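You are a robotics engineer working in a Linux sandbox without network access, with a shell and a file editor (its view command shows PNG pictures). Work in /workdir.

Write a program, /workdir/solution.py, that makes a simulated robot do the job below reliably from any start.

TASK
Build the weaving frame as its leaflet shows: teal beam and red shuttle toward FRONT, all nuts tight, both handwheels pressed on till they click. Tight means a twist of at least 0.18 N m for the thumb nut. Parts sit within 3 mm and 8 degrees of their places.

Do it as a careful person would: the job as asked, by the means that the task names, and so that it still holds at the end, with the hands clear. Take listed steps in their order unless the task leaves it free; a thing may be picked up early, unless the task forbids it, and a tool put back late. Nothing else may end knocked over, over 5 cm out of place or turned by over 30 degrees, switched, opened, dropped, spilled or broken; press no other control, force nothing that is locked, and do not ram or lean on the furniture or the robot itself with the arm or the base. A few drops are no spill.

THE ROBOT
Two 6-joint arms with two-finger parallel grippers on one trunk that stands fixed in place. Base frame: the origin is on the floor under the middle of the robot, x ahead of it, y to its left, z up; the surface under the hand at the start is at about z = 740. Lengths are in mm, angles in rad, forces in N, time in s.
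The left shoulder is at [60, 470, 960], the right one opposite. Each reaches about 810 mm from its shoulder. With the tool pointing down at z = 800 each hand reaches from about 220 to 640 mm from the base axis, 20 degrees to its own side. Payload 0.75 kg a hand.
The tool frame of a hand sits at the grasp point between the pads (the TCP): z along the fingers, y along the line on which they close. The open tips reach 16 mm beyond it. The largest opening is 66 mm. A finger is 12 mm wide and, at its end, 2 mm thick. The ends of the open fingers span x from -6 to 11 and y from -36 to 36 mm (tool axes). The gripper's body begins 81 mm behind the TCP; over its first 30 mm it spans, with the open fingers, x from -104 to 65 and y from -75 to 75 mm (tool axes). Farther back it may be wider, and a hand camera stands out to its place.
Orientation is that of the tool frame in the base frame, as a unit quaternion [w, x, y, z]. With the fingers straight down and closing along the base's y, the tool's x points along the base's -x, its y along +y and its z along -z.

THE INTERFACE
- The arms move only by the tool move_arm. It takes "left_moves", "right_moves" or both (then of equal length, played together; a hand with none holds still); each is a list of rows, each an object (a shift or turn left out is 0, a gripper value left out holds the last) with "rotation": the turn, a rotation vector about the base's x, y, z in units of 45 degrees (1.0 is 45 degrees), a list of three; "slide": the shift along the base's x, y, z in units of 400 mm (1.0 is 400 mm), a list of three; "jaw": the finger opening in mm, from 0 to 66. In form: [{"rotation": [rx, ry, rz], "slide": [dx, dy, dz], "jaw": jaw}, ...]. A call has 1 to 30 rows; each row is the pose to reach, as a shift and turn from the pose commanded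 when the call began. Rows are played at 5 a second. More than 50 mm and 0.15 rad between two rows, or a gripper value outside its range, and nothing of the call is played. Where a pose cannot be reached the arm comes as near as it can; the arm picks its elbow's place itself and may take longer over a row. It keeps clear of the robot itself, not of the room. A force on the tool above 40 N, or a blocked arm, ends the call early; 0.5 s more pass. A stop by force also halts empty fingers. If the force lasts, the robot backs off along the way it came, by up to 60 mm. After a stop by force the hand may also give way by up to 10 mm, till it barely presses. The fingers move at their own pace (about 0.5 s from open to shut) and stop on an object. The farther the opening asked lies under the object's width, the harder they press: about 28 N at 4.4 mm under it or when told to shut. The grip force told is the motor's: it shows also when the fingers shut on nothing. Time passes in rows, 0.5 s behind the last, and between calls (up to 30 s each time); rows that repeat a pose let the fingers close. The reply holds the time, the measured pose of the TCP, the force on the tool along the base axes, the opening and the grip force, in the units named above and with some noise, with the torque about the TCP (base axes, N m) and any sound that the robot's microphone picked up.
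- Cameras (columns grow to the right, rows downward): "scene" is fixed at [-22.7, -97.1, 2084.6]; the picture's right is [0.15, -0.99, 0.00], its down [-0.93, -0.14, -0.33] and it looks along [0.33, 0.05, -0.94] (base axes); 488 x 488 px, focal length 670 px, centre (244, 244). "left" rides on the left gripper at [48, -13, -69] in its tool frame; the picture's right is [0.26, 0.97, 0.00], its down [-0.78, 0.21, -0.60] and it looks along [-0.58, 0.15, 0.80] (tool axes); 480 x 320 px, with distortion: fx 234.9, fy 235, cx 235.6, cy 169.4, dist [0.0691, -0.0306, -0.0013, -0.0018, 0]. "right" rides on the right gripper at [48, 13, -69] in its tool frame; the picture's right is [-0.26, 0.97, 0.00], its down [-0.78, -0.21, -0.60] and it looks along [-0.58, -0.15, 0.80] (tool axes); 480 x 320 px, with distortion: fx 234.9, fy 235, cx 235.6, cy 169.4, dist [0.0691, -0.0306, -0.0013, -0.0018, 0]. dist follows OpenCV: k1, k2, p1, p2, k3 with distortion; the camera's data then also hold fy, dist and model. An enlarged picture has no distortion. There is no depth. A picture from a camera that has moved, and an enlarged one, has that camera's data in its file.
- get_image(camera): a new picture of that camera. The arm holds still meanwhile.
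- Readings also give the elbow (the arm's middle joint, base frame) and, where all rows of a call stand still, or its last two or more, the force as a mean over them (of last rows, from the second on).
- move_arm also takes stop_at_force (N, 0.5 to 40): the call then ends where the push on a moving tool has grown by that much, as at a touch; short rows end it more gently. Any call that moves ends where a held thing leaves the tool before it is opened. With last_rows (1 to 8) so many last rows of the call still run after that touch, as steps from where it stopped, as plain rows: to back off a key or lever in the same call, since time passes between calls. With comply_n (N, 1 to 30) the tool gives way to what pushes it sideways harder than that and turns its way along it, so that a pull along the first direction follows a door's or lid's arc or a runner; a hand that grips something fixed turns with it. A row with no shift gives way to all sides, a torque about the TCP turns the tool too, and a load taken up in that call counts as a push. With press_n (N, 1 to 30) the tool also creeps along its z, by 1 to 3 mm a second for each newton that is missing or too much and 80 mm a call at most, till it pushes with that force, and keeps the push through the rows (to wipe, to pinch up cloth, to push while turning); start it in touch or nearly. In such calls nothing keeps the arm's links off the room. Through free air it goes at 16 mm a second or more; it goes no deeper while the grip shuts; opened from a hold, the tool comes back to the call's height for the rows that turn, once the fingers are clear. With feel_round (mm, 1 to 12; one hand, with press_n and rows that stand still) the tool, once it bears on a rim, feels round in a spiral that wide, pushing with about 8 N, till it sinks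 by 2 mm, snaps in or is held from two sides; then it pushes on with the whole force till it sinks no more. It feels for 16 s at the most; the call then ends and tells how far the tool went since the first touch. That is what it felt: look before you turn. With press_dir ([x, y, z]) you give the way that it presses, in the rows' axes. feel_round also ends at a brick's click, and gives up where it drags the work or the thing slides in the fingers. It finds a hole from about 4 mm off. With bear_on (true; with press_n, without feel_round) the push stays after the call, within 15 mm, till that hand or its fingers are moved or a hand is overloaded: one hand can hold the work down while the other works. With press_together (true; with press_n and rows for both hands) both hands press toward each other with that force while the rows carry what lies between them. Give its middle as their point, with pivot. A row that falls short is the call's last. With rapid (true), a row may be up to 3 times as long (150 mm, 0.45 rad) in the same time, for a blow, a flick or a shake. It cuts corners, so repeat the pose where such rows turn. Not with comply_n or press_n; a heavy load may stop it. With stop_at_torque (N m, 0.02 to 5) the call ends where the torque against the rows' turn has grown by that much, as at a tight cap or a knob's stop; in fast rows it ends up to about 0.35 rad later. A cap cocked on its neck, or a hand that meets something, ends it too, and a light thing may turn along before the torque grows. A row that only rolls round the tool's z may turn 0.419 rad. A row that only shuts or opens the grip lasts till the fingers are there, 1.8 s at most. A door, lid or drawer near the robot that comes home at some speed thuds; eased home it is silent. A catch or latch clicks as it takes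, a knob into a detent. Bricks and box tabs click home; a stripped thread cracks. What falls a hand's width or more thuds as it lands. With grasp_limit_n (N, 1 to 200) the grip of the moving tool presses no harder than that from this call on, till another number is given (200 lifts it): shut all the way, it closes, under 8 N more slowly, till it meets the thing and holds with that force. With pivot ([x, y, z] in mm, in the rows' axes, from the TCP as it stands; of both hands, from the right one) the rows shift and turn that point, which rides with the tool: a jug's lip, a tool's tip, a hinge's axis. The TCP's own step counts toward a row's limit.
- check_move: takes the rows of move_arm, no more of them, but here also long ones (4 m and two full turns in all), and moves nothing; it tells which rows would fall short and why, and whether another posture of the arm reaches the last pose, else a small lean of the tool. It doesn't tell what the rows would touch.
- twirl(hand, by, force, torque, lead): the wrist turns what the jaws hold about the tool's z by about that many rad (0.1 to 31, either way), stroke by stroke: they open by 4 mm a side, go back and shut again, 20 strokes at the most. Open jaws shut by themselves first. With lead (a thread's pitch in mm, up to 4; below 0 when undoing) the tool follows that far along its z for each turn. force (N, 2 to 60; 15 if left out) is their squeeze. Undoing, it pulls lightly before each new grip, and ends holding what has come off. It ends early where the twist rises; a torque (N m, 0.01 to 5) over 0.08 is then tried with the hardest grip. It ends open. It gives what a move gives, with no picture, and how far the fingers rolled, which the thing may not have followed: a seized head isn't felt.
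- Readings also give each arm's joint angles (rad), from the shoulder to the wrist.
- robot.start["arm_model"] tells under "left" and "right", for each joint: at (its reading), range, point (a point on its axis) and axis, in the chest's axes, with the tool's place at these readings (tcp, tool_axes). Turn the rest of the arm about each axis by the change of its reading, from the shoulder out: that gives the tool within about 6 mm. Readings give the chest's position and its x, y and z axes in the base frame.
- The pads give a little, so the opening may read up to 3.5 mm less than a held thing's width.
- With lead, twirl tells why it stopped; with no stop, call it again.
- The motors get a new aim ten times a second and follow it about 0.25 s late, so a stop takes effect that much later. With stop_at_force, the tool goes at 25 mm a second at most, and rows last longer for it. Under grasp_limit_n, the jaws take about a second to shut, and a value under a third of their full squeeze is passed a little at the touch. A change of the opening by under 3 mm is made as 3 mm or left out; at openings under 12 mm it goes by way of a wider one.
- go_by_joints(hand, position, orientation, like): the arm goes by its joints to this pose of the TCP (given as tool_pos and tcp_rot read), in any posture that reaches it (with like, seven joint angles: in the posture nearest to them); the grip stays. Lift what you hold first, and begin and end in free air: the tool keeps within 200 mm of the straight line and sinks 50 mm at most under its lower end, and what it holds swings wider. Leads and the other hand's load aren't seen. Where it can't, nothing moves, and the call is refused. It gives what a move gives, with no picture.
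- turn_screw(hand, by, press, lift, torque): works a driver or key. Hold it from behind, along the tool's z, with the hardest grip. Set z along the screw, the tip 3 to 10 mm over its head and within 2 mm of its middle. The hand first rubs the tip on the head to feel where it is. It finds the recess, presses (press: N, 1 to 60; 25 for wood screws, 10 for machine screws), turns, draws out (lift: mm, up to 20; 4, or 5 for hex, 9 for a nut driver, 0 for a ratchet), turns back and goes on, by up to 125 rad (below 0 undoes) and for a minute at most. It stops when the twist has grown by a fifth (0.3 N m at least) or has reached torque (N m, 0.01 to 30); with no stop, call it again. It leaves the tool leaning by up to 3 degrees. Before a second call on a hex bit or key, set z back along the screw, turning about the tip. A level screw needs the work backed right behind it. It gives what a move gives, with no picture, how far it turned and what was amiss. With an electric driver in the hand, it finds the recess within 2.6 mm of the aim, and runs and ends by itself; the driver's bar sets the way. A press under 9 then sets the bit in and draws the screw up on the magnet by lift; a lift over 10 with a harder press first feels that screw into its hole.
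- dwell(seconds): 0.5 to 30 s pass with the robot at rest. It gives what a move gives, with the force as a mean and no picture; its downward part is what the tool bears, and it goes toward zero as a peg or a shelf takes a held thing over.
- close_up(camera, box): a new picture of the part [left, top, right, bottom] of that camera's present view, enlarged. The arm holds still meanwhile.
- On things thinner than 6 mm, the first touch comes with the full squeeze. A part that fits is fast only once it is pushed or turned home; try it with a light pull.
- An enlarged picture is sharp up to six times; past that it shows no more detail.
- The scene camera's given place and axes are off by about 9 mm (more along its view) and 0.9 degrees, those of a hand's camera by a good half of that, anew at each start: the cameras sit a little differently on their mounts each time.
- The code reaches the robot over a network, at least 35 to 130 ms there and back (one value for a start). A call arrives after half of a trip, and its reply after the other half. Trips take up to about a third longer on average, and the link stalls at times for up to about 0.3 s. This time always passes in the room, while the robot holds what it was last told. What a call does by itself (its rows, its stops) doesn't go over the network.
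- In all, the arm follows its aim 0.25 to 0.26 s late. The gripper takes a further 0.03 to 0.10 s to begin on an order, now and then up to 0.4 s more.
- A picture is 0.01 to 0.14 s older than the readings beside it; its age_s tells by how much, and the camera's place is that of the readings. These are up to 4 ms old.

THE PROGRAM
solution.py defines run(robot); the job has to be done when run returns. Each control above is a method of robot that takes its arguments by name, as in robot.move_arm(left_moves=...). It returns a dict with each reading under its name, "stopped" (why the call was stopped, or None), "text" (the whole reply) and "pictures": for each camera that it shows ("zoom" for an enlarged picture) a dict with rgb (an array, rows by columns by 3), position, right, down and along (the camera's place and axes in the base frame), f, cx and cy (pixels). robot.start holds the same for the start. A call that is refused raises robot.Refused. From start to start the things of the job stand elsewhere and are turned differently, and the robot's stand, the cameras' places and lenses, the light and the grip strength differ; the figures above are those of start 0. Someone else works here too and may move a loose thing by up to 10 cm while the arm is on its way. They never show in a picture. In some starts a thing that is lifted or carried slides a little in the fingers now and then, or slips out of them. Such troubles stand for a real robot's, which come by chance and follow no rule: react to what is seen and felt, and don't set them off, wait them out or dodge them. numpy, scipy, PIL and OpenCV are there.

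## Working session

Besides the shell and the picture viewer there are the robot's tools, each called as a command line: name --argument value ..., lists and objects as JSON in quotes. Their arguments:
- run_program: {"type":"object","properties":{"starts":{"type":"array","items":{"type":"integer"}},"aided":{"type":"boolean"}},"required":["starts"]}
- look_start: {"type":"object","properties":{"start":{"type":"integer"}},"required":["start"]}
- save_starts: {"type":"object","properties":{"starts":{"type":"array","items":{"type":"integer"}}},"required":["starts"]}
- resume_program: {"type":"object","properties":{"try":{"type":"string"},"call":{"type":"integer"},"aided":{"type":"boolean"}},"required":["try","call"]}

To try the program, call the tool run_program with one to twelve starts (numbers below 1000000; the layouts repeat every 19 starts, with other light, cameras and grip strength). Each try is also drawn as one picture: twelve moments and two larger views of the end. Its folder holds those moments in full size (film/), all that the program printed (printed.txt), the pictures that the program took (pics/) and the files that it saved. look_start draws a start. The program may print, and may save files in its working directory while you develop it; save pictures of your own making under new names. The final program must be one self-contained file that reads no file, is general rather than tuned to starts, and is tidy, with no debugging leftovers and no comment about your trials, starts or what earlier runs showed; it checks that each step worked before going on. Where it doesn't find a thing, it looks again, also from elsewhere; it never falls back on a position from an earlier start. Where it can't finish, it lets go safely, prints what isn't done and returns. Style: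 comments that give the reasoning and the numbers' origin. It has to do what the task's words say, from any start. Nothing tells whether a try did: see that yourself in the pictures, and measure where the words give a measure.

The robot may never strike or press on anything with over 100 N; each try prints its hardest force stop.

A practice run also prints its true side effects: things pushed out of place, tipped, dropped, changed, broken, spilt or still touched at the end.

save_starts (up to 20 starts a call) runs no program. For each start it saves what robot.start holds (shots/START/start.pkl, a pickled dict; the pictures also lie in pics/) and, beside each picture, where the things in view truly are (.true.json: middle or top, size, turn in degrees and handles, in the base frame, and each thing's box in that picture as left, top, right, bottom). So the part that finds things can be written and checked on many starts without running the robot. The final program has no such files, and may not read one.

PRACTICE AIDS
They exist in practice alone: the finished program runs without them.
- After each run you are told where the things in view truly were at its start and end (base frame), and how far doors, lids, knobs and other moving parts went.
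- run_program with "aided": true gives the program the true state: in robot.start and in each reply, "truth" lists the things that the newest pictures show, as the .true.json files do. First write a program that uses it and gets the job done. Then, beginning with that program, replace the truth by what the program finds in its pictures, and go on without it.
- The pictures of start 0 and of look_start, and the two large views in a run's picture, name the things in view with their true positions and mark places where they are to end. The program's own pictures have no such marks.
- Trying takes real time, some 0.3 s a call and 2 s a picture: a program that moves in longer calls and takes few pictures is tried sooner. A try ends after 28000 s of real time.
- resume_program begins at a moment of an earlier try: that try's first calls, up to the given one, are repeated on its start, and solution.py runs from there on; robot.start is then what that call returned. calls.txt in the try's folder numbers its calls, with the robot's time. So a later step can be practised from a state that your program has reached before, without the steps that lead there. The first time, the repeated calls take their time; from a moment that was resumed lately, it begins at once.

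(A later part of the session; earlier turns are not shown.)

run_program --starts '[100,101,102,103,104,105,106,107,108,109,110,111]'

```text
start 100: the program ran to its end; ended at 2254 s after 941 calls; force stops 0; side effects: none; picture: runs/064_start100/film.png
truly, at the start (base frame, mm): frame base middle [515.0, 20.0, 790.0], turned -90.0 degrees; frame side middle [520.0, 175.0, 771.0], turned -91.0 degrees; frame side middle [520.0, 237.0, 771.0], turned -89.0 degrees; teal cloth beam middle [507.0, -232.0, 771.0], turned 0.0 degrees; cream warp beam middle [573.0, -232.0, 771.0], turned 0.0 degrees; bearing cap middle [379.0, 399.0, 752.0], turned -1.0 degrees; bearing cap middle [480.0, 372.0, 759.0], turned 132.0 degrees; bearing cap middle [604.0, 390.0, 750.0], turned -94.0 degrees; bearing cap middle [676.0, 301.0, 750.0], turned 11.0 degrees; heddle middle [628.0, -225.0, 796.0], turned -90.0 degrees; shed stick middle [452.0, -225.0, 773.0], turned -90.0 degrees; red stick shuttle middle [405.0, -225.0, 773.0], turned -90.0 degrees; handwheel middle [346.0, -130.0, 772.0], turned -161.0 degrees; handwheel middle [346.0, -200.0, 772.0], turned -161.0 degrees; thumb nut middle [355.0, 290.0, 757.0], turned -90.0 degrees; thumb nut middle [355.0, 240.0, 757.0], turned -135.0 degrees
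truly, at the end (base frame, mm): frame base middle [383.0, 17.0, 790.0], turned -3.0 degrees; frame side middle [314.0, 20.0, 787.0], turned -4.0 degrees; frame side middle [453.0, 12.0, 787.0], turned -3.0 degrees; teal cloth beam middle [387.0, -50.0, 796.0], turned 86.0 degrees; cream warp beam middle [394.0, 82.0, 796.0], turned 86.0 degrees; bearing cap middle [319.0, 100.0, 813.0], turned -2.0 degrees; bearing cap middle [449.0, -68.0, 813.0], turned 176.0 degrees; bearing cap middle [765.0, 328.0, 750.0], turned 27.0 degrees; heddle middle [628.0, -225.0, 796.0], turned -90.0 degrees; shed stick middle [452.0, -225.0, 773.0], turned -90.0 degrees; red stick shuttle middle [405.0, -225.0, 773.0], turned -90.0 degrees; handwheel middle [346.0, -130.0, 772.0], turned -161.0 degrees; thumb nut middle [355.0, 290.0, 757.0], turned -90.0 degrees; thumb nut middle [355.0, 240.0, 757.0], turned -135.0 degrees; thumb nut middle [382.0, 319.0, 757.0], turned -106.0 degrees; thumb nut middle [379.0, 356.0, 757.0], turned -10.0 degrees
Trouble: the cap is not where it was.
Trouble: the left arm was held up on its way.
Trouble: the cap is not where it was.
Trouble: not to be found: cap.
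Trouble: no free way for the right arm.
Trouble: not to be found: cap.
Trouble: no free way for the right arm.
Trouble: the cap lies otherwise than planned for.
Trouble: the cap is not where it was.
Trouble: not to be found: cap.
Trouble: not to be found: cap.
Trouble: not to be found: cap.
Trouble: no free way for the right arm.
Not done: cap, nut, nut, nut, nut, wheel, wheel, heddle, shuttle, shed stick.

start 101: the program ran to its end; ended at 1967 s after 1303 calls; force stops 0; side effects: none; picture: runs/064_start101/film.png
truly, at the start (base frame, mm): frame base middle [515.0, -80.0, 790.0], turned -90.0 degrees; frame side middle [505.0, 43.0, 771.0], turned -85.0 degrees; frame side middle [520.0, 137.0, 771.0], turned -89.0 degrees; teal cloth beam middle [507.0, -332.0, 771.0], turned 0.0 degrees; cream warp beam middle [573.0, -332.0, 771.0], turned 0.0 degrees; bearing cap middle [358.0, 299.0, 747.0], turned 88.0 degrees; bearing cap middle [504.0, 223.0, 756.0], turned -86.0 degrees; bearing cap middle [490.0, 306.0, 750.0], turned 115.0 degrees; bearing cap middle [611.0, 227.0, 760.0], turned 0.0 degrees; heddle middle [628.0, -325.0, 796.0], turned -90.0 degrees; shed stick middle [452.0, -325.0, 773.0], turned -90.0 degrees; red stick shuttle middle [405.0, -325.0, 773.0], turned -90.0 degrees; handwheel middle [346.0, -230.0, 772.0], turned -161.0 degrees; handwheel middle [346.0, -300.0, 772.0], turned -161.0 degrees; thumb nut middle [364.0, 197.0, 757.0], turned -124.0 degrees; thumb nut middle [355.0, 128.0, 757.0], turned -90.0 degrees
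truly, at the end (base frame, mm): frame base middle [396.0, -7.0, 790.0], turned -179.0 degrees; frame side middle [325.0, -7.0, 787.0], turned -179.0 degrees; frame side middle [467.0, -5.0, 787.0], turned -179.0 degrees; teal cloth beam middle [390.0, 60.0, 796.0], turned -89.0 degrees; cream warp beam middle [391.0, -72.0, 796.0], turned -89.0 degrees; bearing cap middle [326.0, 73.0, 813.0], turned 3.0 degrees; bearing cap middle [466.0, 74.0, 813.0], turned 1.0 degrees; bearing cap middle [327.0, -87.0, 813.0], turned -179.0 degrees; bearing cap middle [467.0, -85.0, 813.0], turned -180.0 degrees; heddle middle [397.0, -6.0, 816.0], turned -179.0 degrees; shed stick middle [396.0, -36.0, 806.0], turned 1.0 degrees; red stick shuttle middle [395.0, 24.0, 806.0], turned 1.0 degrees; handwheel middle [307.0, -73.0, 796.0], turned -90.0 degrees; handwheel middle [307.0, 59.0, 796.0], turned -89.0 degrees; thumb nut middle [325.0, 88.0, 830.0], turned 78.0 degrees; thumb nut middle [467.0, -101.0, 830.0], turned 25.0 degrees
The weaving frame is built.

start 102: the program ran to its end; ended at 1808 s after 1280 calls; force stops 0; side effects: none; picture: runs/064_start102/film.png
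truly, at the start (base frame, mm): frame base middle [453.0, 2.0, 790.0], turned 92.0 degrees; frame side middle [470.0, 175.0, 771.0], turned -91.0 degrees; frame side middle [453.0, 220.0, 771.0], turned 93.0 degrees; teal cloth beam middle [457.0, -232.0, 771.0], turned 0.0 degrees; cream warp beam middle [523.0, -232.0, 771.0], turned 0.0 degrees; bearing cap middle [304.0, 348.0, 756.0], turned 74.0 degrees; bearing cap middle [426.0, 366.0, 759.0], turned 104.0 degrees; bearing cap middle [518.0, 275.0, 756.0], turned 96.0 degrees; bearing cap middle [586.0, 300.0, 760.0], turned 32.0 degrees; heddle middle [578.0, -225.0, 796.0], turned -90.0 degrees; shed stick middle [402.0, -225.0, 773.0], turned -90.0 degrees; red stick shuttle middle [355.0, -225.0, 773.0], turned -90.0 degrees; handwheel middle [296.0, -130.0, 772.0], turned -161.0 degrees; handwheel middle [296.0, -200.0, 772.0], turned -161.0 degrees; thumb nut middle [305.0, 290.0, 757.0], turned -90.0 degrees; thumb nut middle [301.0, 243.0, 757.0], turned 120.0 degrees
truly, at the end (base frame, mm): frame base middle [376.0, 12.0, 790.0], turned -90.0 degrees; frame side middle [376.0, -57.0, 787.0], turned 91.0 degrees; frame side middle [376.0, 82.0, 787.0], turned -90.0 degrees; teal cloth beam middle [311.0, 5.0, 796.0], turned -180.0 degrees; cream warp beam middle [442.0, 7.0, 796.0], turned 2.0 degrees; bearing cap middle [296.0, 80.0, 813.0], turned 89.0 degrees; bearing cap middle [297.0, -59.0, 813.0], turned 90.0 degrees; bearing cap middle [455.0, 83.0, 813.0], turned -90.0 degrees; bearing cap middle [456.0, -56.0, 813.0], turned -92.0 degrees; heddle middle [376.0, 13.0, 816.0], turned -90.0 degrees; shed stick middle [406.0, 12.0, 806.0], turned -90.0 degrees; red stick shuttle middle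 [346.0, 13.0, 806.0], turned 90.0 degrees; handwheel middle [443.0, -76.0, 796.0], turned 1.0 degrees; handwheel middle [311.0, -79.0, 796.0], turned 0.0 degrees; thumb nut middle [281.0, -59.0, 830.0], turned 23.0 degrees; thumb nut middle [471.0, -57.0, 830.0], turned -158.0 degrees
The weaving frame is built.

start 103: the program ran to its end; ended at 2184 s after 1493 calls; force stops 0; side effects: none; picture: runs/064_start103/film.png
truly, at the start (base frame, mm): frame base middle [415.0, 20.0, 790.0], turned -90.0 degrees; frame side middle [420.0, 175.0, 771.0], turned -91.0 degrees; frame side middle [420.0, 237.0, 771.0], turned -89.0 degrees; teal cloth beam middle [407.0, -232.0, 771.0], turned 0.0 degrees; cream warp beam middle [473.0, -232.0, 771.0], turned 0.0 degrees; bearing cap middle [320.0, 298.0, 760.0], turned -103.0 degrees; bearing cap middle [505.0, 404.0, 750.0], turned 76.0 degrees; bearing cap middle [397.0, 361.0, 760.0], turned 168.0 degrees; bearing cap middle [523.0, 290.0, 759.0], turned -51.0 degrees; heddle middle [528.0, -225.0, 796.0], turned -90.0 degrees; shed stick middle [352.0, -225.0, 773.0], turned -90.0 degrees; red stick shuttle middle [305.0, -225.0, 773.0], turned -90.0 degrees; handwheel middle [246.0, -130.0, 772.0], turned -161.0 degrees; handwheel middle [246.0, -200.0, 772.0], turned -161.0 degrees; thumb nut middle [255.0, 290.0, 757.0], turned -90.0 degrees; thumb nut middle [255.0, 228.0, 757.0], turned -90.0 degrees
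truly, at the end (base frame, mm): frame base middle [337.0, 30.0, 790.0], turned -106.0 degrees; frame side middle [357.0, 97.0, 787.0], turned -106.0 degrees; frame side middle [317.0, -37.0, 787.0], turned 74.0 degrees; teal cloth beam middle [271.0, 42.0, 796.0], turned -15.0 degrees; cream warp beam middle [398.0, 6.0, 796.0], turned -18.0 degrees; bearing cap middle [241.0, -15.0, 813.0], turned 74.0 degrees; bearing cap middle [394.0, -60.0, 813.0], turned -104.0 degrees; bearing cap middle [433.0, 74.0, 813.0], turned -105.0 degrees; bearing cap middle [279.0, 119.0, 813.0], turned 72.0 degrees; heddle middle [337.0, 31.0, 816.0], turned -106.0 degrees; shed stick middle [363.0, 20.0, 818.0], turned 72.0 degrees; red stick shuttle middle [308.0, 38.0, 806.0], turned 74.0 degrees; handwheel middle [375.0, -75.0, 796.0], turned -16.0 degrees; handwheel middle [248.0, -38.0, 796.0], turned 164.0 degrees; thumb nut middle [448.0, 71.0, 830.0], turned -2.0 degrees; thumb nut middle [226.0, -10.0, 830.0], turned -76.0 degrees
Trouble: the cap is not where it was.
Trouble: as it lies in the hand, the cap cannot be set down as planned.
Trouble: the shed stick does not sit in its place.
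Trouble: the shed stick lies otherwise than planned for.
Trouble: the shed stick is not where it was.
Trouble: no way to bring the shed stick to its place.
Trouble: the shed stick is not where it was.
Trouble: the shed stick is not where it was.
Trouble: the shed stick is not where it was.
Trouble: no way to bring the shed stick to its place.
Trouble: the shed stick is not where it was.
Trouble: the shed stick is not where it was.
Trouble: the shed stick is not where it was.
Trouble: the shed stick is not where it was.
Trouble: the shed stick is not where it was.
Not done: shed stick.

start 104: the program ran to its end; ended at 1839 s after 1150 calls; force stops 0; side effects: none; picture: runs/064_start104/film.png
truly, at the start (base frame, mm): frame base middle [500.0, 31.0, 790.0], turned 180.0 degrees; frame side middle [470.0, 185.0, 771.0], turned -92.0 degrees; frame side middle [471.0, 247.0, 771.0], turned -90.0 degrees; teal cloth beam middle [452.0, -221.0, 771.0], turned 0.0 degrees; cream warp beam middle [518.0, -222.0, 771.0], turned 0.0 degrees; bearing cap middle [379.0, 313.0, 760.0], turned -175.0 degrees; bearing cap middle [438.0, 409.0, 747.0], turned -89.0 degrees; bearing cap middle [458.0, 337.0, 760.0], turned -4.0 degrees; bearing cap middle [590.0, 328.0, 759.0], turned 114.0 degrees; heddle middle [573.0, -217.0, 796.0], turned -91.0 degrees; shed stick middle [397.0, -214.0, 773.0], turned -91.0 degrees; red stick shuttle middle [350.0, -214.0, 773.0], turned -91.0 degrees; handwheel middle [292.0, -118.0, 772.0], turned -162.0 degrees; handwheel middle [291.0, -188.0, 772.0], turned -162.0 degrees; thumb nut middle [325.0, 290.0, 757.0], turned 90.0 degrees; thumb nut middle [306.0, 240.0, 757.0], turned -91.0 degrees
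truly, at the end (base frame, mm): frame base middle [377.0, 67.0, 790.0], turned -155.0 degrees; frame side middle [313.0, 36.0, 787.0], turned -155.0 degrees; frame side middle [441.0, 95.0, 787.0], turned -155.0 degrees; teal cloth beam middle [343.0, 123.0, 796.0], turned 115.0 degrees; cream warp beam middle [400.0, 4.0, 796.0], turned 115.0 degrees; bearing cap middle [279.0, 109.0, 813.0], turned 24.0 degrees; bearing cap middle [474.0, 23.0, 813.0], turned -155.0 degrees; bearing cap middle [407.0, 168.0, 813.0], turned 25.0 degrees; bearing cap middle [348.0, -35.0, 813.0], turned -157.0 degrees; heddle middle [378.0, 67.0, 816.0], turned -155.0 degrees; shed stick middle [389.0, 39.0, 806.0], turned -155.0 degrees; red stick shuttle middle [364.0, 93.0, 806.0], turned -156.0 degrees; handwheel middle [324.0, -31.0, 796.0], turned -65.0 degrees; handwheel middle [267.0, 89.0, 796.0], turned 115.0 degrees; thumb nut middle [353.0, -49.0, 830.0], turned -130.0 degrees; thumb nut middle [401.0, 182.0, 830.0], turned 32.0 degrees
The weaving frame is built.

start 105: the program ran to its end; ended at 1797 s after 1137 calls; force stops 0; side effects: none; picture: runs/064_start105/film.png
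truly, at the start (base frame, mm): frame base middle [465.0, -80.0, 790.0], turned -90.0 degrees; frame side middle [454.0, 68.0, 771.0], turned 97.0 degrees; frame side middle [470.0, 137.0, 771.0], turned -89.0 degrees; teal cloth beam middle [457.0, -332.0, 771.0], turned 0.0 degrees; cream warp beam middle [523.0, -332.0, 771.0], turned 0.0 degrees; bearing cap middle [487.0, 315.0, 749.0], turned -94.0 degrees; bearing cap middle [340.0, 273.0, 756.0], turned -81.0 degrees; bearing cap middle [528.0, 212.0, 759.0], turned 138.0 degrees; bearing cap middle [601.0, 196.0, 755.0], turned 106.0 degrees; heddle middle [578.0, -325.0, 796.0], turned -90.0 degrees; shed stick middle [402.0, -325.0, 773.0], turned -90.0 degrees; red stick shuttle middle [355.0, -325.0, 773.0], turned -90.0 degrees; handwheel middle [296.0, -230.0, 772.0], turned -161.0 degrees; handwheel middle [296.0, -300.0, 772.0], turned -161.0 degrees; thumb nut middle [309.0, 171.0, 757.0], turned -61.0 degrees; thumb nut middle [305.0, 128.0, 757.0], turned -90.0 degrees
truly, at the end (base frame, mm): frame base middle [334.0, -55.0, 790.0], turned -7.0 degrees; frame side middle [264.0, -47.0, 787.0], turned 173.0 degrees; frame side middle [402.0, -63.0, 787.0], turned 173.0 degrees; teal cloth beam middle [332.0, -121.0, 796.0], turned 84.0 degrees; cream warp beam middle [347.0, 9.0, 796.0], turned 84.0 degrees; bearing cap middle [411.0, 16.0, 819.0], turned 170.0 degrees; bearing cap middle [255.0, -126.0, 813.0], turned 173.0 degrees; bearing cap middle [274.0, 32.0, 813.0], turned -7.0 degrees; bearing cap middle [392.0, -143.0, 813.0], turned 175.0 degrees; heddle middle [333.0, -55.0, 816.0], turned -7.0 degrees; shed stick middle [336.0, -25.0, 806.0], turned -7.0 degrees; red stick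 shuttle middle [330.0, -85.0, 806.0], turned -7.0 degrees; handwheel middle [430.0, 0.0, 796.0], turned 84.0 degrees; handwheel middle [415.0, -131.0, 796.0], turned 84.0 degrees; thumb nut middle [275.0, 48.0, 830.0], turned 139.0 degrees; thumb nut middle [414.0, 31.0, 830.0], turned 83.0 degrees
Trouble: the nut lies otherwise than planned for.
Trouble: the nut is not where it was.
The weaving frame is built.

start 106: the program ran to its end; ended at 2182 s after 1447 calls; force stops 0; side effects: none; picture: runs/064_start106/film.png
truly, at the start (base frame, mm): frame base middle [515.0, -30.0, 790.0], turned -90.0 degrees; frame side middle [520.0, 125.0, 771.0], turned -91.0 degrees; frame side middle [520.0, 187.0, 771.0], turned -89.0 degrees; teal cloth beam middle [507.0, -282.0, 771.0], turned 0.0 degrees; cream warp beam middle [573.0, -282.0, 771.0], turned 0.0 degrees; bearing cap middle [352.0, 298.0, 756.0], turned -8.0 degrees; bearing cap middle [574.0, 360.0, 747.0], turned 66.0 degrees; bearing cap middle [437.0, 269.0, 760.0], turned -178.0 degrees; bearing cap middle [637.0, 263.0, 759.0], turned -175.0 degrees; heddle middle [628.0, -275.0, 796.0], turned -90.0 degrees; shed stick middle [452.0, -275.0, 773.0], turned -90.0 degrees; red stick shuttle middle [405.0, -275.0, 773.0], turned -90.0 degrees; handwheel middle [346.0, -180.0, 772.0], turned -161.0 degrees; handwheel middle [346.0, -250.0, 772.0], turned -161.0 degrees; thumb nut middle [355.0, 240.0, 757.0], turned -90.0 degrees; thumb nut middle [355.0, 178.0, 757.0], turned -90.0 degrees
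truly, at the end (base frame, mm): frame base middle [452.0, -60.0, 790.0], turned 67.0 degrees; frame side middle [425.0, -124.0, 787.0], turned 66.0 degrees; frame side middle [479.0, 5.0, 787.0], turned -113.0 degrees; teal cloth beam middle [515.0, -80.0, 796.0], turned 157.0 degrees; cream warp beam middle [394.0, -27.0, 796.0], turned -23.0 degrees; bearing cap middle [498.0, -155.0, 813.0], turned -115.0 degrees; bearing cap middle [406.0, 38.0, 813.0], turned 69.0 degrees; bearing cap middle [351.0, -92.0, 813.0], turned 67.0 degrees; bearing cap middle [553.0, -26.0, 813.0], turned -113.0 degrees; heddle middle [452.0, -59.0, 816.0], turned -113.0 degrees; shed stick middle [425.0, -47.0, 806.0], turned -113.0 degrees; red stick shuttle middle [479.0, -72.0, 806.0], turned 67.0 degrees; handwheel middle [548.0, -3.0, 796.0], turned 157.0 degrees; handwheel middle [426.0, 50.0, 796.0], turned 157.0 degrees; thumb nut middle [393.0, 42.0, 830.0], turned -154.0 degrees; thumb nut middle [337.0, -86.0, 830.0], turned -32.0 degrees
Trouble: the shed stick does not sit in its place.
Trouble: the shed stick does not show in the hand.
Trouble: the shed stick has turned too far in the fingers.
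The weaving frame is built.

start 107: the program ran to its end; ended at 2084 s after 1311 calls; force stops 0; side effects: none; picture: runs/064_start107/film.png
truly, at the start (base frame, mm): frame base middle [465.0, 20.0, 790.0], turned -90.0 degrees; frame side middle [470.0, 175.0, 771.0], turned -91.0 degrees; frame side middle [470.0, 237.0, 771.0], turned -89.0 degrees; teal cloth beam middle [457.0, -232.0, 771.0], turned 0.0 degrees; cream warp beam middle [523.0, -232.0, 771.0], turned 0.0 degrees; bearing cap middle [361.0, 351.0, 759.0], turned 171.0 degrees; bearing cap middle [494.0, 406.0, 750.0], turned -82.0 degrees; bearing cap middle [473.0, 320.0, 756.0], turned -104.0 degrees; bearing cap middle [581.0, 352.0, 760.0], turned 156.0 degrees; heddle middle [578.0, -225.0, 796.0], turned -90.0 degrees; shed stick middle [402.0, -225.0, 773.0], turned -90.0 degrees; red stick shuttle middle [355.0, -225.0, 773.0], turned -90.0 degrees; handwheel middle [296.0, -130.0, 772.0], turned -161.0 degrees; handwheel middle [296.0, -200.0, 772.0], turned -161.0 degrees; thumb nut middle [306.0, 309.0, 757.0], turned -116.0 degrees; thumb nut middle [305.0, 228.0, 757.0], turned -90.0 degrees
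truly, at the end (base frame, mm): frame base middle [382.0, 20.0, 790.0], turned 31.0 degrees; frame side middle [323.0, -16.0, 787.0], turned -149.0 degrees; frame side middle [442.0, 54.0, 787.0], turned 31.0 degrees; teal cloth beam middle [422.0, -35.0, 796.0], turned 121.0 degrees; cream warp beam middle [355.0, 79.0, 796.0], turned 122.0 degrees; bearing cap middle [283.0, 53.0, 813.0], turned 32.0 degrees; bearing cap middle [403.0, 124.0, 813.0], turned 33.0 degrees; bearing cap middle [484.0, -14.0, 813.0], turned -150.0 degrees; bearing cap middle [364.0, -85.0, 813.0], turned -151.0 degrees; heddle middle [383.0, 19.0, 816.0], turned -149.0 degrees; shed stick middle [367.0, 45.0, 806.0], turned -149.0 degrees; red stick shuttle middle [398.0, -6.0, 806.0], turned 31.0 degrees; handwheel middle [494.0, 8.0, 796.0], turned 120.0 degrees; handwheel middle [427.0, 122.0, 796.0], turned 121.0 degrees; thumb nut middle [491.0, -27.0, 830.0], turned 147.0 degrees; thumb nut middle [274.0, 66.0, 830.0], turned -62.0 degrees
Trouble: the nut is not where it was.
Trouble: a nut is not on its stud.
The weaving frame is built.

start 108: the program crashed; ended at 3714 s after 1948 calls; force stops 0; side effects: none; picture: runs/064_start108/film.png
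truly, at the start (base frame, mm): frame base middle [515.0, -130.0, 790.0], turned -90.0 degrees; frame side middle [498.0, 12.0, 771.0], turned -96.0 degrees; frame side middle [520.0, 87.0, 771.0], turned -89.0 degrees; teal cloth beam middle [507.0, -382.0, 771.0], turned 0.0 degrees; cream warp beam middle [573.0, -382.0, 771.0], turned 0.0 degrees; bearing cap middle [452.0, 246.0, 747.0], turned 81.0 degrees; bearing cap middle [466.0, 163.0, 759.0], turned 109.0 degrees; bearing cap middle [385.0, 186.0, 756.0], turned -120.0 degrees; bearing cap middle [639.0, 186.0, 758.0], turned -64.0 degrees; heddle middle [628.0, -375.0, 796.0], turned -90.0 degrees; shed stick middle [452.0, -375.0, 773.0], turned -90.0 degrees; red stick shuttle middle [405.0, -375.0, 773.0], turned -90.0 degrees; handwheel middle [346.0, -280.0, 772.0], turned -161.0 degrees; handwheel middle [346.0, -350.0, 772.0], turned -161.0 degrees; thumb nut middle [355.0, 140.0, 757.0], turned -90.0 degrees; thumb nut middle [355.0, 78.0, 757.0], turned -90.0 degrees
truly, at the end (base frame, mm): frame base middle [388.0, -11.0, 790.0], turned -177.0 degrees; frame side middle [457.0, -8.0, 787.0], turned -177.0 degrees; frame side middle [318.0, -15.0, 787.0], turned -177.0 degrees; teal cloth beam middle [378.0, 54.0, 796.0], turned -85.0 degrees; cream warp beam middle [384.0, -78.0, 796.0], turned 84.0 degrees; bearing cap middle [315.0, 64.0, 813.0], turned 4.0 degrees; bearing cap middle [453.0, 72.0, 813.0], turned 2.0 degrees; bearing cap middle [323.0, -95.0, 813.0], turned -177.0 degrees; bearing cap middle [461.0, -88.0, 813.0], turned -175.0 degrees; heddle middle [387.0, -11.0, 816.0], turned -177.0 degrees; shed stick middle [389.0, -41.0, 806.0], turned -177.0 degrees; red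 stick shuttle middle [404.0, -62.0, 811.0], turned -18.0 degrees; handwheel middle [295.0, 50.0, 796.0], turned -87.0 degrees; thumb nut middle [313.0, 80.0, 830.0], turned 147.0 degrees; thumb nut middle [453.0, 88.0, 830.0], turned 148.0 degrees; thumb nut middle [463.0, -102.0, 830.0], turned -117.0 degrees
Trouble: a nut is not on its stud.
Trouble: the right arm was held up on its way.
Trouble: not to be found: shuttle.
Trouble: not to be found: shuttle.
Trouble: not to be found: shuttle.
Trouble: not to be found: shuttle.
Trouble: not to be found: shuttle.
Trouble: not to be found: shuttle.
Trouble: not to be found: shuttle.
Trouble: not to be found: shuttle.
Trouble: not to be found: shuttle.
Trouble: not to be found: shuttle.
Trouble: not to be found: shuttle.
Traceback (most recent call last):
  File "solution.py", line 3447, in run
    finished = job.build()
  File "solution.py", line 3406, in build
    self.recover(trouble)
    ~~~~~~~~~~~~^^^^^^^^^
  File "solution.py", line 3364, in recover
    self.find_frame()
    ~~~~~~~~~~~~~~~^^
  File "solution.py", line 2300, in find_frame
    view = self.view_of(arm, self.base.middle, distance, heading)
  File "solution.py", line 1704, in view_of
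    self.travel(arm, goals[0], WIDEST if arm.load is None else None)
    ~~~~~~~~~~~^^^^^^^^^^^^^^^^^^^^^^^^^^^^^^^^^^^^^^^^^^^^^^^^^^^^^
  File "solution.py", line 1664, in travel
    reply = arm.follow(arm.paced(knots, 36 if arm.load is None else 26), jaw)
  File "solution.py", line 1424, in follow
    reply = self.play(aims, jaw)
  File "solution.py", line 1395, in play
    reply = self.note(self.robot.move_arm(**rows, **options))
                      ~~~~~~~~~~~~~~~~~~~^^^^^^^^^^^^^^^^^^^
  File "solution.py", line 3468, in f
    if _tm.time()-_T0>_LOG.get('limit',7000): log('OUT OF TIME'); raise RuntimeError('dev time limit')
                                                                  ^^^^^^^^^^^^^^^^^^^^^^^^^^^^^^^^^^^^
RuntimeError: dev time limit

start 109: the program ran to its end; ended at 2557 s after 1444 calls; force stops 0; side effects: none; picture: runs/064_start109/film.png
truly, at the start (base frame, mm): frame base middle [465.0, 20.0, 790.0], turned -90.0 degrees; frame side middle [470.0, 175.0, 771.0], turned -91.0 degrees; frame side middle [470.0, 237.0, 771.0], turned -89.0 degrees; teal cloth beam middle [457.0, -232.0, 771.0], turned 0.0 degrees; cream warp beam middle [523.0, -232.0, 771.0], turned 0.0 degrees; bearing cap middle [417.0, 401.0, 747.0], turned 90.0 degrees; bearing cap middle [543.0, 399.0, 747.0], turned -109.0 degrees; bearing cap middle [345.0, 380.0, 752.0], turned -159.0 degrees; bearing cap middle [610.0, 310.0, 751.0], turned 170.0 degrees; heddle middle [578.0, -225.0, 796.0], turned -90.0 degrees; shed stick middle [402.0, -225.0, 773.0], turned -90.0 degrees; red stick shuttle middle [355.0, -225.0, 773.0], turned -90.0 degrees; handwheel middle [296.0, -130.0, 772.0], turned -161.0 degrees; handwheel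 middle [296.0, -200.0, 772.0], turned -161.0 degrees; thumb nut middle [305.0, 290.0, 757.0], turned -90.0 degrees; thumb nut middle [305.0, 228.0, 757.0], turned -90.0 degrees
truly, at the end (base frame, mm): frame base middle [388.0, 15.0, 790.0], turned -98.0 degrees; frame side middle [397.0, 85.0, 787.0], turned 82.0 degrees; frame side middle [379.0, -54.0, 787.0], turned -97.0 degrees; teal cloth beam middle [321.0, 16.0, 796.0], turned -7.0 degrees; cream warp beam middle [452.0, 0.0, 796.0], turned -7.0 degrees; bearing cap middle [476.0, 73.0, 813.0], turned -98.0 degrees; bearing cap middle [458.0, -67.0, 813.0], turned -95.0 degrees; bearing cap middle [317.0, 94.0, 813.0], turned 80.0 degrees; bearing cap middle [299.0, -44.0, 813.0], turned 81.0 degrees; heddle middle [594.0, -220.0, 796.0], turned -91.0 degrees; shed stick middle [418.0, -217.0, 773.0], turned -91.0 degrees; red stick shuttle middle [371.0, -217.0, 773.0], turned -91.0 degrees; handwheel middle [315.0, -121.0, 773.0], turned 137.0 degrees; handwheel middle [310.0, -191.0, 773.0], turned -1.0 degrees; thumb nut middle [492.0, 72.0, 830.0], turned 72.0 degrees; thumb nut middle [303.0, 97.0, 830.0], turned 106.0 degrees
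Trouble: the frame does not follow the hand.
Trouble: the nut is not where it was.
Trouble: a nut is not on its stud.
Trouble: the wheel is not where it was.
Trouble: the wheel is not where it was.
Trouble: the wheel is not where it was.
Trouble: not to be found: wheel.
Trouble: not to be found: wheel.
Trouble: the wheel is not where it was.
Trouble: the wheel is not where it was.
Trouble: not to be found: wheel.
Trouble: the wheel is not where it was.
Trouble: the wheel is not where it was.
Trouble: the wheel is not where it was.
Trouble: the wheel is not where it was.
Trouble: the wheel is not where it was.
Not done: wheel, wheel, heddle, shuttle, shed stick.

start 110: the program ran to its end; ended at 1945 s after 1308 calls; force stops 0; side effects: none; picture: runs/064_start110/film.png
truly, at the start (base frame, mm): frame base middle [515.0, 70.0, 790.0], turned -90.0 degrees; frame side middle [520.0, 225.0, 771.0], turned -91.0 degrees; frame side middle [520.0, 287.0, 771.0], turned -89.0 degrees; teal cloth beam middle [507.0, -182.0, 771.0], turned 0.0 degrees; cream warp beam middle [573.0, -182.0, 771.0], turned 0.0 degrees; bearing cap middle [347.0, 399.0, 756.0], turned 120.0 degrees; bearing cap middle [498.0, 439.0, 751.0], turned -103.0 degrees; bearing cap middle [608.0, 454.0, 747.0], turned -87.0 degrees; bearing cap middle [611.0, 377.0, 760.0], turned 0.0 degrees; heddle middle [628.0, -175.0, 796.0], turned -90.0 degrees; shed stick middle [452.0, -175.0, 773.0], turned -90.0 degrees; red stick shuttle middle [405.0, -175.0, 773.0], turned -90.0 degrees; handwheel middle [346.0, -80.0, 772.0], turned -161.0 degrees; handwheel middle [346.0, -150.0, 772.0], turned -161.0 degrees; thumb nut middle [355.0, 340.0, 757.0], turned -90.0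 degrees; thumb nut middle [355.0, 278.0, 757.0], turned -90.0 degrees
truly, at the end (base frame, mm): frame base middle [441.0, 56.0, 790.0], turned -148.0 degrees; frame side middle [500.0, 92.0, 787.0], turned 31.0 degrees; frame side middle [381.0, 19.0, 787.0], turned 32.0 degrees; teal cloth beam middle [402.0, 109.0, 796.0], turned -58.0 degrees; cream warp beam middle [470.0, -4.0, 796.0], turned -58.0 degrees; bearing cap middle [542.0, 23.0, 813.0], turned -148.0 degrees; bearing cap middle [459.0, 161.0, 813.0], turned 32.0 degrees; bearing cap middle [424.0, -49.0, 813.0], turned -148.0 degrees; bearing cap middle [339.0, 86.0, 813.0], turned 32.0 degrees; heddle middle [440.0, 56.0, 816.0], turned -148.0 degrees; shed stick middle [456.0, 30.0, 806.0], turned 32.0 degrees; red stick shuttle middle [425.0, 81.0, 806.0], turned -148.0 degrees; handwheel middle [399.0, -48.0, 796.0], turned 122.0 degrees; handwheel middle [331.0, 65.0, 796.0], turned 122.0 degrees; thumb nut middle [451.0, 173.0, 830.0], turned 2.0 degrees; thumb nut middle [332.0, 100.0, 830.0], turned 111.0 degrees
Trouble: the left arm was held up on its way.
Trouble: the nut is not where it was.
The weaving frame is built.

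start 111: the program ran to its end; ended at 1660 s after 1108 calls; force stops 0; side effects: none; picture: runs/064_start111/film.png
truly, at the start (base frame, mm): frame base middle [465.0, 20.0, 790.0], turned -90.0 degrees; frame side middle [470.0, 175.0, 771.0], turned -91.0 degrees; frame side middle [470.0, 237.0, 771.0], turned -89.0 degrees; teal cloth beam middle [457.0, -232.0, 771.0], turned 0.0 degrees; cream warp beam middle [523.0, -232.0, 771.0], turned 0.0 degrees; bearing cap middle [556.0, 391.0, 747.0], turned -89.0 degrees; bearing cap middle [399.0, 408.0, 750.0], turned 82.0 degrees; bearing cap middle [523.0, 313.0, 759.0], turned 97.0 degrees; bearing cap middle [607.0, 316.0, 754.0], turned -106.0 degrees; heddle middle [578.0, -225.0, 796.0], turned -90.0 degrees; shed stick middle [402.0, -225.0, 773.0], turned -90.0 degrees; red stick shuttle middle [355.0, -225.0, 773.0], turned -90.0 degrees; handwheel middle [296.0, -130.0, 772.0], turned -161.0 degrees; handwheel middle [296.0, -200.0, 772.0], turned -161.0 degrees; thumb nut middle [305.0, 290.0, 757.0], turned -90.0 degrees; thumb nut middle [305.0, 228.0, 757.0], turned -90.0 degrees
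truly, at the end (base frame, mm): frame base middle [378.0, 99.0, 790.0], turned -131.0 degrees; frame side middle [424.0, 152.0, 787.0], turned -131.0 degrees; frame side middle [333.0, 45.0, 787.0], turned -131.0 degrees; teal cloth beam middle [324.0, 137.0, 796.0], turned -38.0 degrees; cream warp beam middle [425.0, 50.0, 796.0], turned -35.0 degrees; bearing cap middle [272.0, 97.0, 813.0], turned 49.0 degrees; bearing cap middle [394.0, -6.0, 813.0], turned -131.0 degrees; bearing cap middle [363.0, 203.0, 813.0], turned 50.0 degrees; bearing cap middle [484.0, 99.0, 813.0], turned -129.0 degrees; heddle middle [379.0, 98.0, 816.0], turned -130.0 degrees; shed stick middle [402.0, 79.0, 806.0], turned 49.0 degrees; red stick shuttle middle [356.0, 118.0, 806.0], turned 50.0 degrees; handwheel middle [370.0, -14.0, 796.0], turned -40.0 degrees; handwheel middle [270.0, 74.0, 796.0], turned 139.0 degrees; thumb nut middle [352.0, 214.0, 830.0], turned 75.0 degrees; thumb nut middle [260.0, 107.0, 830.0], turned 97.0 degrees
Trouble: the frame does not follow the hand.
The weaving frame is built.
```

```bash
cd /workdir/dev; cat lg.sh; python stats.py 064 2>&1 | tail -30; grep -n "TROUBLE\|MOVE\|PLAN" ../runs/064_start100/log.txt | cut -c1-170 | head -70
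```

```text
#!/bin/bash
# lg.sh run [all] : compact log
f=$(ls -d /workdir/runs/$1* | head -1)/log.txt
if [ "$2" = all ]; then cat $f; else grep -vE "follow|steer| look |CHECKPOINT" $f; fi | sed -E 's/  */ /g; s/\[ /[/g; s/ \]/]/g; s/^\[([0-9]+) ([0-9]+s) [0-9]+\]/\1 \2/; s/(\.[0-9])[0-9]([] ])/\1\2/3g' | cut -c1-${W:-170}
100 side2 side2 beam3 beam3 cap2 cap2 cap2 nut~ nut~ drag drag drag drag cap~!! cap~!!! cap~! cap~!!!
101 side2 nut~ nut~ nut~ drag side2 beam3 beam3 cap2 cap2 drag drag cap2 drag cap~ cap2 nut2 nut2 nut2 drag drag nut~ nut2 wheel wheel heddl5 shed3 shutt3
102 side3 side2 beam3 beam3 cap2 cap2 cap2 nut~ nut~ drag cap2 nut2 nut2 drag nut2 drag drag nut2 wheel drag wheel heddl4 shutt3 shed4
103 side2 side2 beam3 beam4 cap2 cap2 cap2 nut~ drag cap~! cap~ cap~! cap~ cap~ cap2 nut2 nut2 nut2 nut2 wheel wheel heddl5 shutt3 shed4! shed! shed!! shed! shed! shed!! shed! shed! shed! shed! shed!
104 side2 side2 beam3 nut~ drag beam3 cap2 cap2 cap2 cap2 nut2 nut2 drag nut2 nut~ nut2 drag wheel drag wheel heddl3 shed4 shutt3
105 side2 nut~ nut~ drag drag side2 beam3 beam3 cap2 cap2 cap2 drag cap~ cap2 nut2 nut2 nut! nut! nut2 nut~ nut2 wheel wheel heddl3 shutt3 shed3
106 side2 nut~ nut~ drag drag side2 beam3 beam3 cap3 cap2 cap2 drag cap2 nut2 nut2 nut4 nut~ nut2 wheel drag drag wheel~ wheel heddl3 shed3! shutt4 shed! shed4! shed3
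107 side2 side2 beam3 beam3 cap2 cap2 nut~! nut~ nut~ drag cap3 drag cap~ cap~ cap2 nut2 nut2 nut2 nut2! wheel drag drag wheel~ wheel~ wheel~ wheel heddl3 shutt3 shed3
108 side2 drag side~ side2 beam3 beam3 cap2 cap~ cap2 cap~ cap2 nut~ nut~ nut~ drag drag drag drag cap~ cap~ cap~ cap2 nut2 nut2 nut3 nut2! wheel wheel heddl3 shed4 shutt!!!
109 side2 side2 beam5 beam3 cap2 cap2 cap2 nut~ nut~ nut~ drag cap2 nut2 nut2 nut2 drag! drag nut! nut2! wheel! wheel! drag drag wheel~!!! wheel! wheel!! wheel! wheel! wheel~! wheel~! wheel!
110 side3 side5 beam3 nut~ nut~ nut~ drag beam4 cap2 cap2 cap2 cap2 nut2 nut! nut2 drag nut2 drag drag drag nut! nut2 wheel wheel heddl4 shed3 shutt3
111 side2 side2 beam3 beam3 cap2 cap2 cap2 nut~ nut~ nut~ drag drag cap~ cap2 nut2 nut2 nut2 nut2 wheel wheel heddl3 drag! drag shutt3 shed3
{'side': (24, 45, 74), 'beam': (24, 42, 89), 'cap': (47, 49, 107), 'nut~': (32, 29, 40), 'drag': (51, 37, 128), 'cap~': (19, 32, 45), 'nut': (49, 160, 531), 'wheel': (27, 64, 184), 'heddl': (10, 93, 174), 'shed': (23, 58, 106), 'shutt': (10, 102, 182), 'wheel~': (7, 34, 46), 'side~': (1, 33, 46)}
78:[62 115s 251] MOVE side left 2.2 to [ 0. 70.] lean [ 0.26  0.   -0.97]
126:[94 160s 334] MOVE side left 4.75 to [  0. -70.] lean [-0.71  0.   -0.71]
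171:[123 191s 396] MOVE teal beam right 2.21 to [-66.   0.] lean [ 0.    0.26 -0.97]
229:[163 236s 489] MOVE cream beam right 4.52 to [66.  0.] lean [ 0.    0.5  -0.87]
292:[207 279s 588] MOVE cap left 2.28 to [-95.  70.] lean [ 0.  0. -1.]
353:[252 331s 706] MOVE cap left 2.92 to [95. 70.] lean [-0.5   0.   -0.87]
413:[296 378s 816] MOVE cap left 3.45 to [-95. -70.] lean [ 0.   -0.5  -0.87]
472:[340 434s 965] PLAN [(4, 124, 28), (-54, 58, 69), (-68, -8, 87)] ['nut', 'nut'] 15.64
473:[340 434s 966] MOVE nut left 2.2 to [-99.13 335.13   0.03] lean [ 0.26  0.   -0.97]
500:[358 459s 1005] PLAN [(4, 124, 28), (-54, 58, 69), (-68, -8, 87)] ['nut'] 18.15
501:[358 459s 1005] MOVE nut left 2.2 to [-97.   297.74   0.03] lean [ 0.26  0.   -0.97]
534:[381 488s 1043] PLAN [(4, 124, 28), (-51, 64, 66), (-70, -9, 86)] [] 20.77
570:[410 531s 1188] PLAN [(-48, 57, 70), (-62, -7, 87), (-84, -6, 91)] [] 22.03
608:[440 566s 1326] PLAN [(-58, 10, 92), (-85, -6, 90)] [] 24.65
639:[463 598s 1431] PLAN [(-86, -3, 90)] [] 26.65
676:[493 634s 1553] MOVE cap left 11.27 to [ 81.23 199.51  10.  ] lean [-0.5  -0.87  0.  ]
681:[496 640s 1558] TROUBLE the cap is not where it was 
686:[501 649s 1566] TROUBLE the left arm was held up on its way 
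694:[506 654s 1571] MOVE cap left 10.42 to [ 44.7  246.21  10.  ] lean [ 0.   -0.87  0.5 ]
698:[509 665s 1581] TROUBLE the cap is not where it was 
753:[562 891s 1885] TROUBLE not to be found: cap 
792:[597 983s 1993] TROUBLE no free way for the right arm 
852:[656 1217s 2270] TROUBLE not to be found: cap 
898:[699 1355s 2431] TROUBLE no free way for the right arm 
906:[704 1367s 2442] MOVE cap right 15.05 to [-112.54   12.01   25.78] lean [ 0.   -0.97 -0.26]
912:[707 1374s 2449] TROUBLE the cap lies otherwise than planned for 
920:[712 1383s 2457] MOVE cap right 14.4 to [-101.43    5.52   25.81] lean [ 0.   -0.97 -0.26]
925:[715 1389s 2463] TROUBLE the cap is not where it was 
983:[771 1625s 2772] TROUBLE not to be found: cap 
1043:[827 1837s 3037] TROUBLE not to be found: cap 
1103:[883 2048s 3303] TROUBLE not to be found: cap 
1163:[938 2246s 3552] TROUBLE no free way for the right arm 
```

```bash
cd /workdir/dev; sed -n '1,77p;670,700p' ../runs/064_start100/log.txt | grep -v follow | sed -E 's/  */ /g' | cut -c1-190 | grep -v " look .* True" ; cat vv.py | head -50
```

```text
[2 3s 3] >> None taken
[2 3s 3] mat [450. 0. 749.] -2.0
[9 8s 10] mount left [-2.43 -1.39 4.72 1.33 -6.14 1.43] 0.98
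[31 39s 45] mount right [ 2.26 -2.89 0.43 -0.09 6.56 0.85] 0.97
[45 60s 71] found base 0.95 [35. 0.1 40.9] [ 0. -0. 1.] 0
[45 60s 81] found side 1.02 [ 40. 217. 22.2] [0. 0.01 1. ] -179
[45 60s 81] found side 1.02 [ 40. 155.3 22.4] [0. 0. 1.] -1
[45 60s 81] found teal beam 0.88 [ 27.1 -251.2 21.9] [-0.01 -0. 1. ] 0
[45 60s 81] found cream beam 0.95 [ 93. -251.1 21.8] [-0.02 -0. 1. ] 0
[45 60s 82] found heddle 0.81 [ 148. -244.6 46.9] [0. 0. 1.] 0
[45 60s 82] found shuttle 0.86 [ -75.2 -244.7 24.2] [0.01 0. 1. ] 0
[45 60s 82] found shed stick 0.92 [ -28. -244.9 24.3] [-0.01 0. 1. ] 0
[45 60s 82] found wheel 0.9 [-134. -150. 23.4] [0. 0.01 1. ] 0
[45 60s 82] found wheel 0.73 [-134.1 -220.2 23.4] [0. 0.01 1. ] 0
[45 60s 88] found nut 0.87 [-119.9 54.2 8.5] [-0.01 -0.01 1. ] -179
[45 60s 88] found nut 0.86 [-123. 115.2 8.6] [-0. 0.01 1. ] -177
[45 60s 88] found nut 0.85 [-125. 270.1 8.6] [-0. -0. 1.] -178
[45 60s 88] found nut 0.8 [-124.9 220.1 8.4] [-0. -0. 1.] 1
[45 60s 116] found cap 1.11 [195.8 281.6 0.2] [ 0.94 0.34 -0.01] 110
[45 60s 116] found cap 0.99 [123.8 370.6 1.2] [0.03 0.2 0.98] 177
[45 60s 116] found cap 0.91 [-102. 378.3 4. ] [0.15 0.34 0.93] -91
[45 60s 116] found cap 0.87 [ 0.2 352.2 9.7] [0. 0.11 0.99] 42
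[62 115s 250] found cap 1.08 [195.8 281.5 0.4] [ 0.94 0.35 -0.02] 111
[62 115s 251] found cap 0.98 [123.6 370.7 1.4] [0.02 0.2 0.98] 176
[62 115s 251] found cap 0.97 [ 0.1 352.4 9.5] [-0. 0.09 1. ] 42
[62 115s 251] found cap 0.91 [-100.8 379.2 2.7] [-0.02 0.33 0.94] -90
[62 115s 251] CHECKPOINT 62
[493 634s 1553] frame 0.91 [-0.41 0.1 0.29 3.76 8.63 4.87]
[493 634s 1553] measure base 8 tries 0 0.91 [ 0.32 -0.06 -0. 0.38 0.15 -2.57]
[493 634s 1553] measured [-10.07 -0.5 -70.47]
[493 634s 1553] CHECKPOINT 493
[493 634s 1553] MOVE cap left 11.27 to [ 81.23 199.51 10. ] lean [-0.5 -0.87 0. ]
[494 638s 1556] lagging [ 4.19 -1.83 2.14 -5.15 -11.54 -2.68] [0.13 1.07 0.75 0.48 1.12 1.9 ]
[496 640s 1558] measure cap 1 tries 12 -0.09 [-0.92 -0.18 0.05 3.99 -2.33 32.28]
[496 640s 1558] TROUBLE the cap is not where it was 
[496 640s 1558] CHECKPOINT 496
[500 648s 1564] lagging [ -8.49 -8.59 -15.65 29.95 28.32 -2.95] [ 0.99 0.82 0.59 -0.04 1.67 2.04]
[501 649s 1566] travel [-0.02 -0.08 0.08 -0.01 -0.05 -0.02]
[501 649s 1566] TROUBLE the left arm was held up on its way 
[501 649s 1566] CHECKPOINT 501
[504 653s 1569] lagging [ 0.28 -0.39 7.75 -6.29 -5.47 -1.83] [ 1.01 0.9 0.52 -0.03 1.7 2.06]
[506 654s 1571] frame 0.85 [-0.06 0.21 -0.34 5.64 8.13 2.18]
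[506 654s 1571] measure base 8 tries 0 0.82 [ 0.18 -0.26 -0.01 0.41 0.14 -2.71]
[506 654s 1571] CHECKPOINT 506
[506 654s 1571] MOVE cap left 10.42 to [ 44.7 246.21 10. ] lean [ 0. -0.87 0.5 ]
[509 665s 1581] measure cap 1 tries 12 -0.06 [ 0.21 -0.21 -0. 0.59 0.92 -7.11]
[509 665s 1581] TROUBLE the cap is not where it was 
[509 665s 1581] CHECKPOINT 509
# usage: vv.py prefix start:n start:n ... [s=] [raw] [odd]
from core import *
pre=sys.argv[1]; items=[a.split(':') for a in sys.argv[2:] if ':' in a]
sc=([float(a[2:]) for a in sys.argv if a.startswith('s=')]+[1])[0]; ims=[]
for s,n in items:
    v=load_view(f'/workdir/runs/{pre}_start{s}/views/{int(n):03d}.pkl'); g=min(2,110/np.median(v.rgb)) if np.median(v.rgb)<110 else 1
    im=cv2.resize(np.clip(v.rgb*g,0,255).astype(np.uint8),None,fx=sc,fy=sc,interpolation=cv2.INTER_CUBIC) if 'raw' in sys.argv or 'odd' in sys.argv else overlay(v,v.things,sc=sc,gain=g,only=list(KINDS))
    if 'odd' in sys.argv:
        taken = cv2.dilate(np.uint8(covered(v, v.stage(v.things))), np.ones((15, 15))) > 0
        odd = covered(v, [(Thing("mat's top", MAT_TOP), pose())]) & ~taken & ~v.blue
        m=cv2.resize(cv2.erode(np.uint8(odd), np.ones((7, 7))),None,fx=sc,fy=sc,interpolation=0)
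        cv2.drawContours(im,cv2.findContours(m,0,1)[0],-1,(255,0,0),1)
    ims.append(im)
sheet(ims,'/workdir/pics/a.png',cols=max(1,int(1500/(480*sc))),labels=[':'.join(i) for i in items])
```

View /workdir/runs/064_start100/film.png

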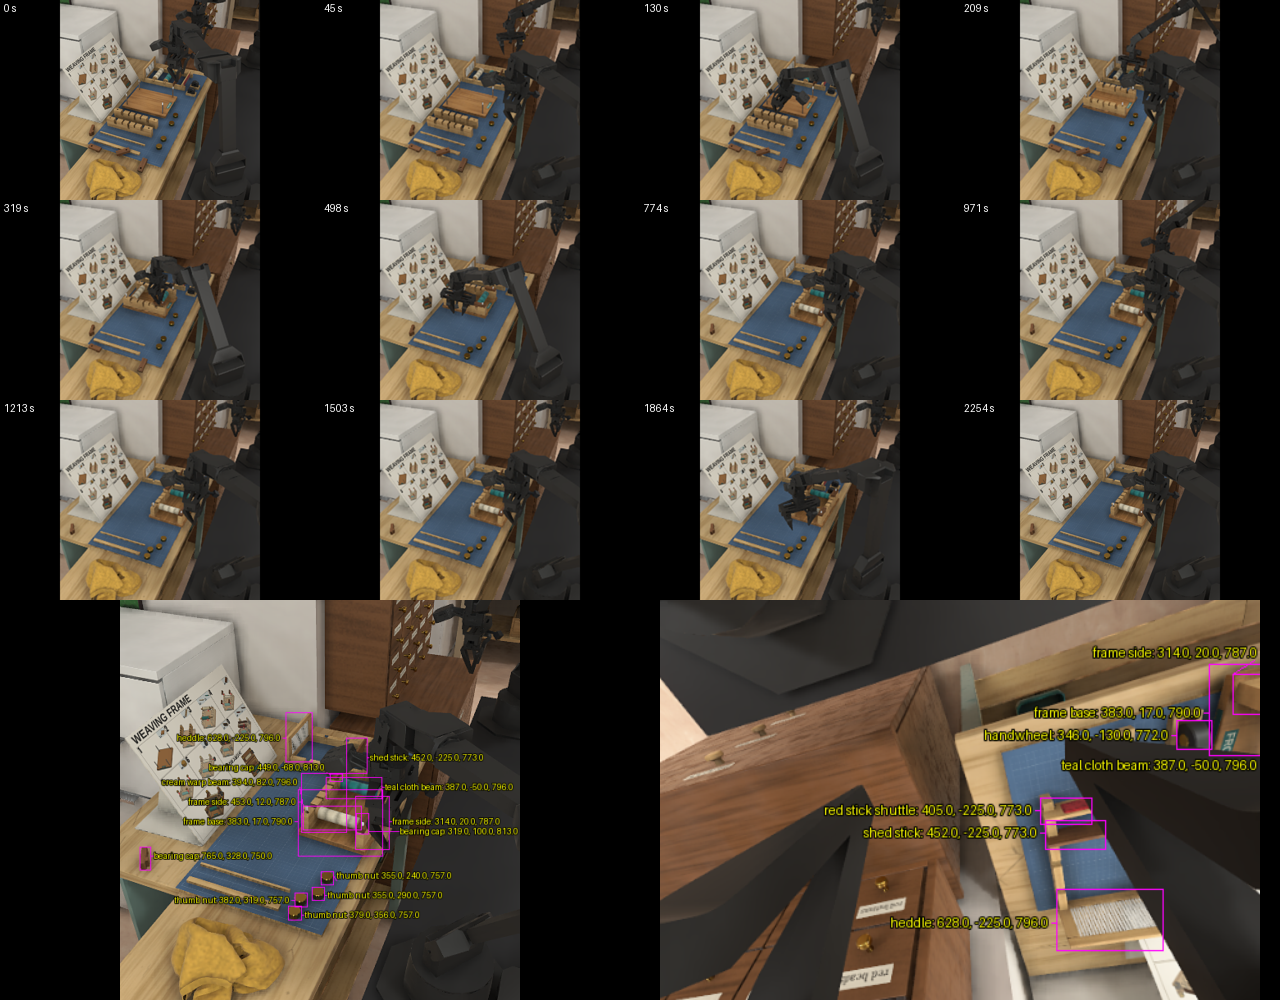

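```bash
cd /workdir; ls runs/064_start100/film; python - <<'EOF'
import cv2,glob,numpy as np
fs=sorted(glob.glob('runs/064_start100/film/*.png'))[:6]
ims=[cv2.imread(f) for f in fs]; print([i.shape for i in ims])
h,w=ims[0].shape[:2]
cv2.imwrite('pics/a.png',np.vstack([np.hstack([cv2.resize(i[h//3:,:w*2//3],None,fx=1.4,fy=1.4) for i in ims[k:k+3]]) for k in (0,3)]))
EOF
```

```text
00_0s.png
01_45s.png
02_130s.png
03_209s.png
04_319s.png
05_498s.png
06_774s.png
07_971s.png
08_1213s.png
09_1503s.png
10_1864s.png
11_2254s.png
[(400, 640, 3), (400, 640, 3), (400, 640, 3), (400, 640, 3), (400, 640, 3), (400, 640, 3)]
```

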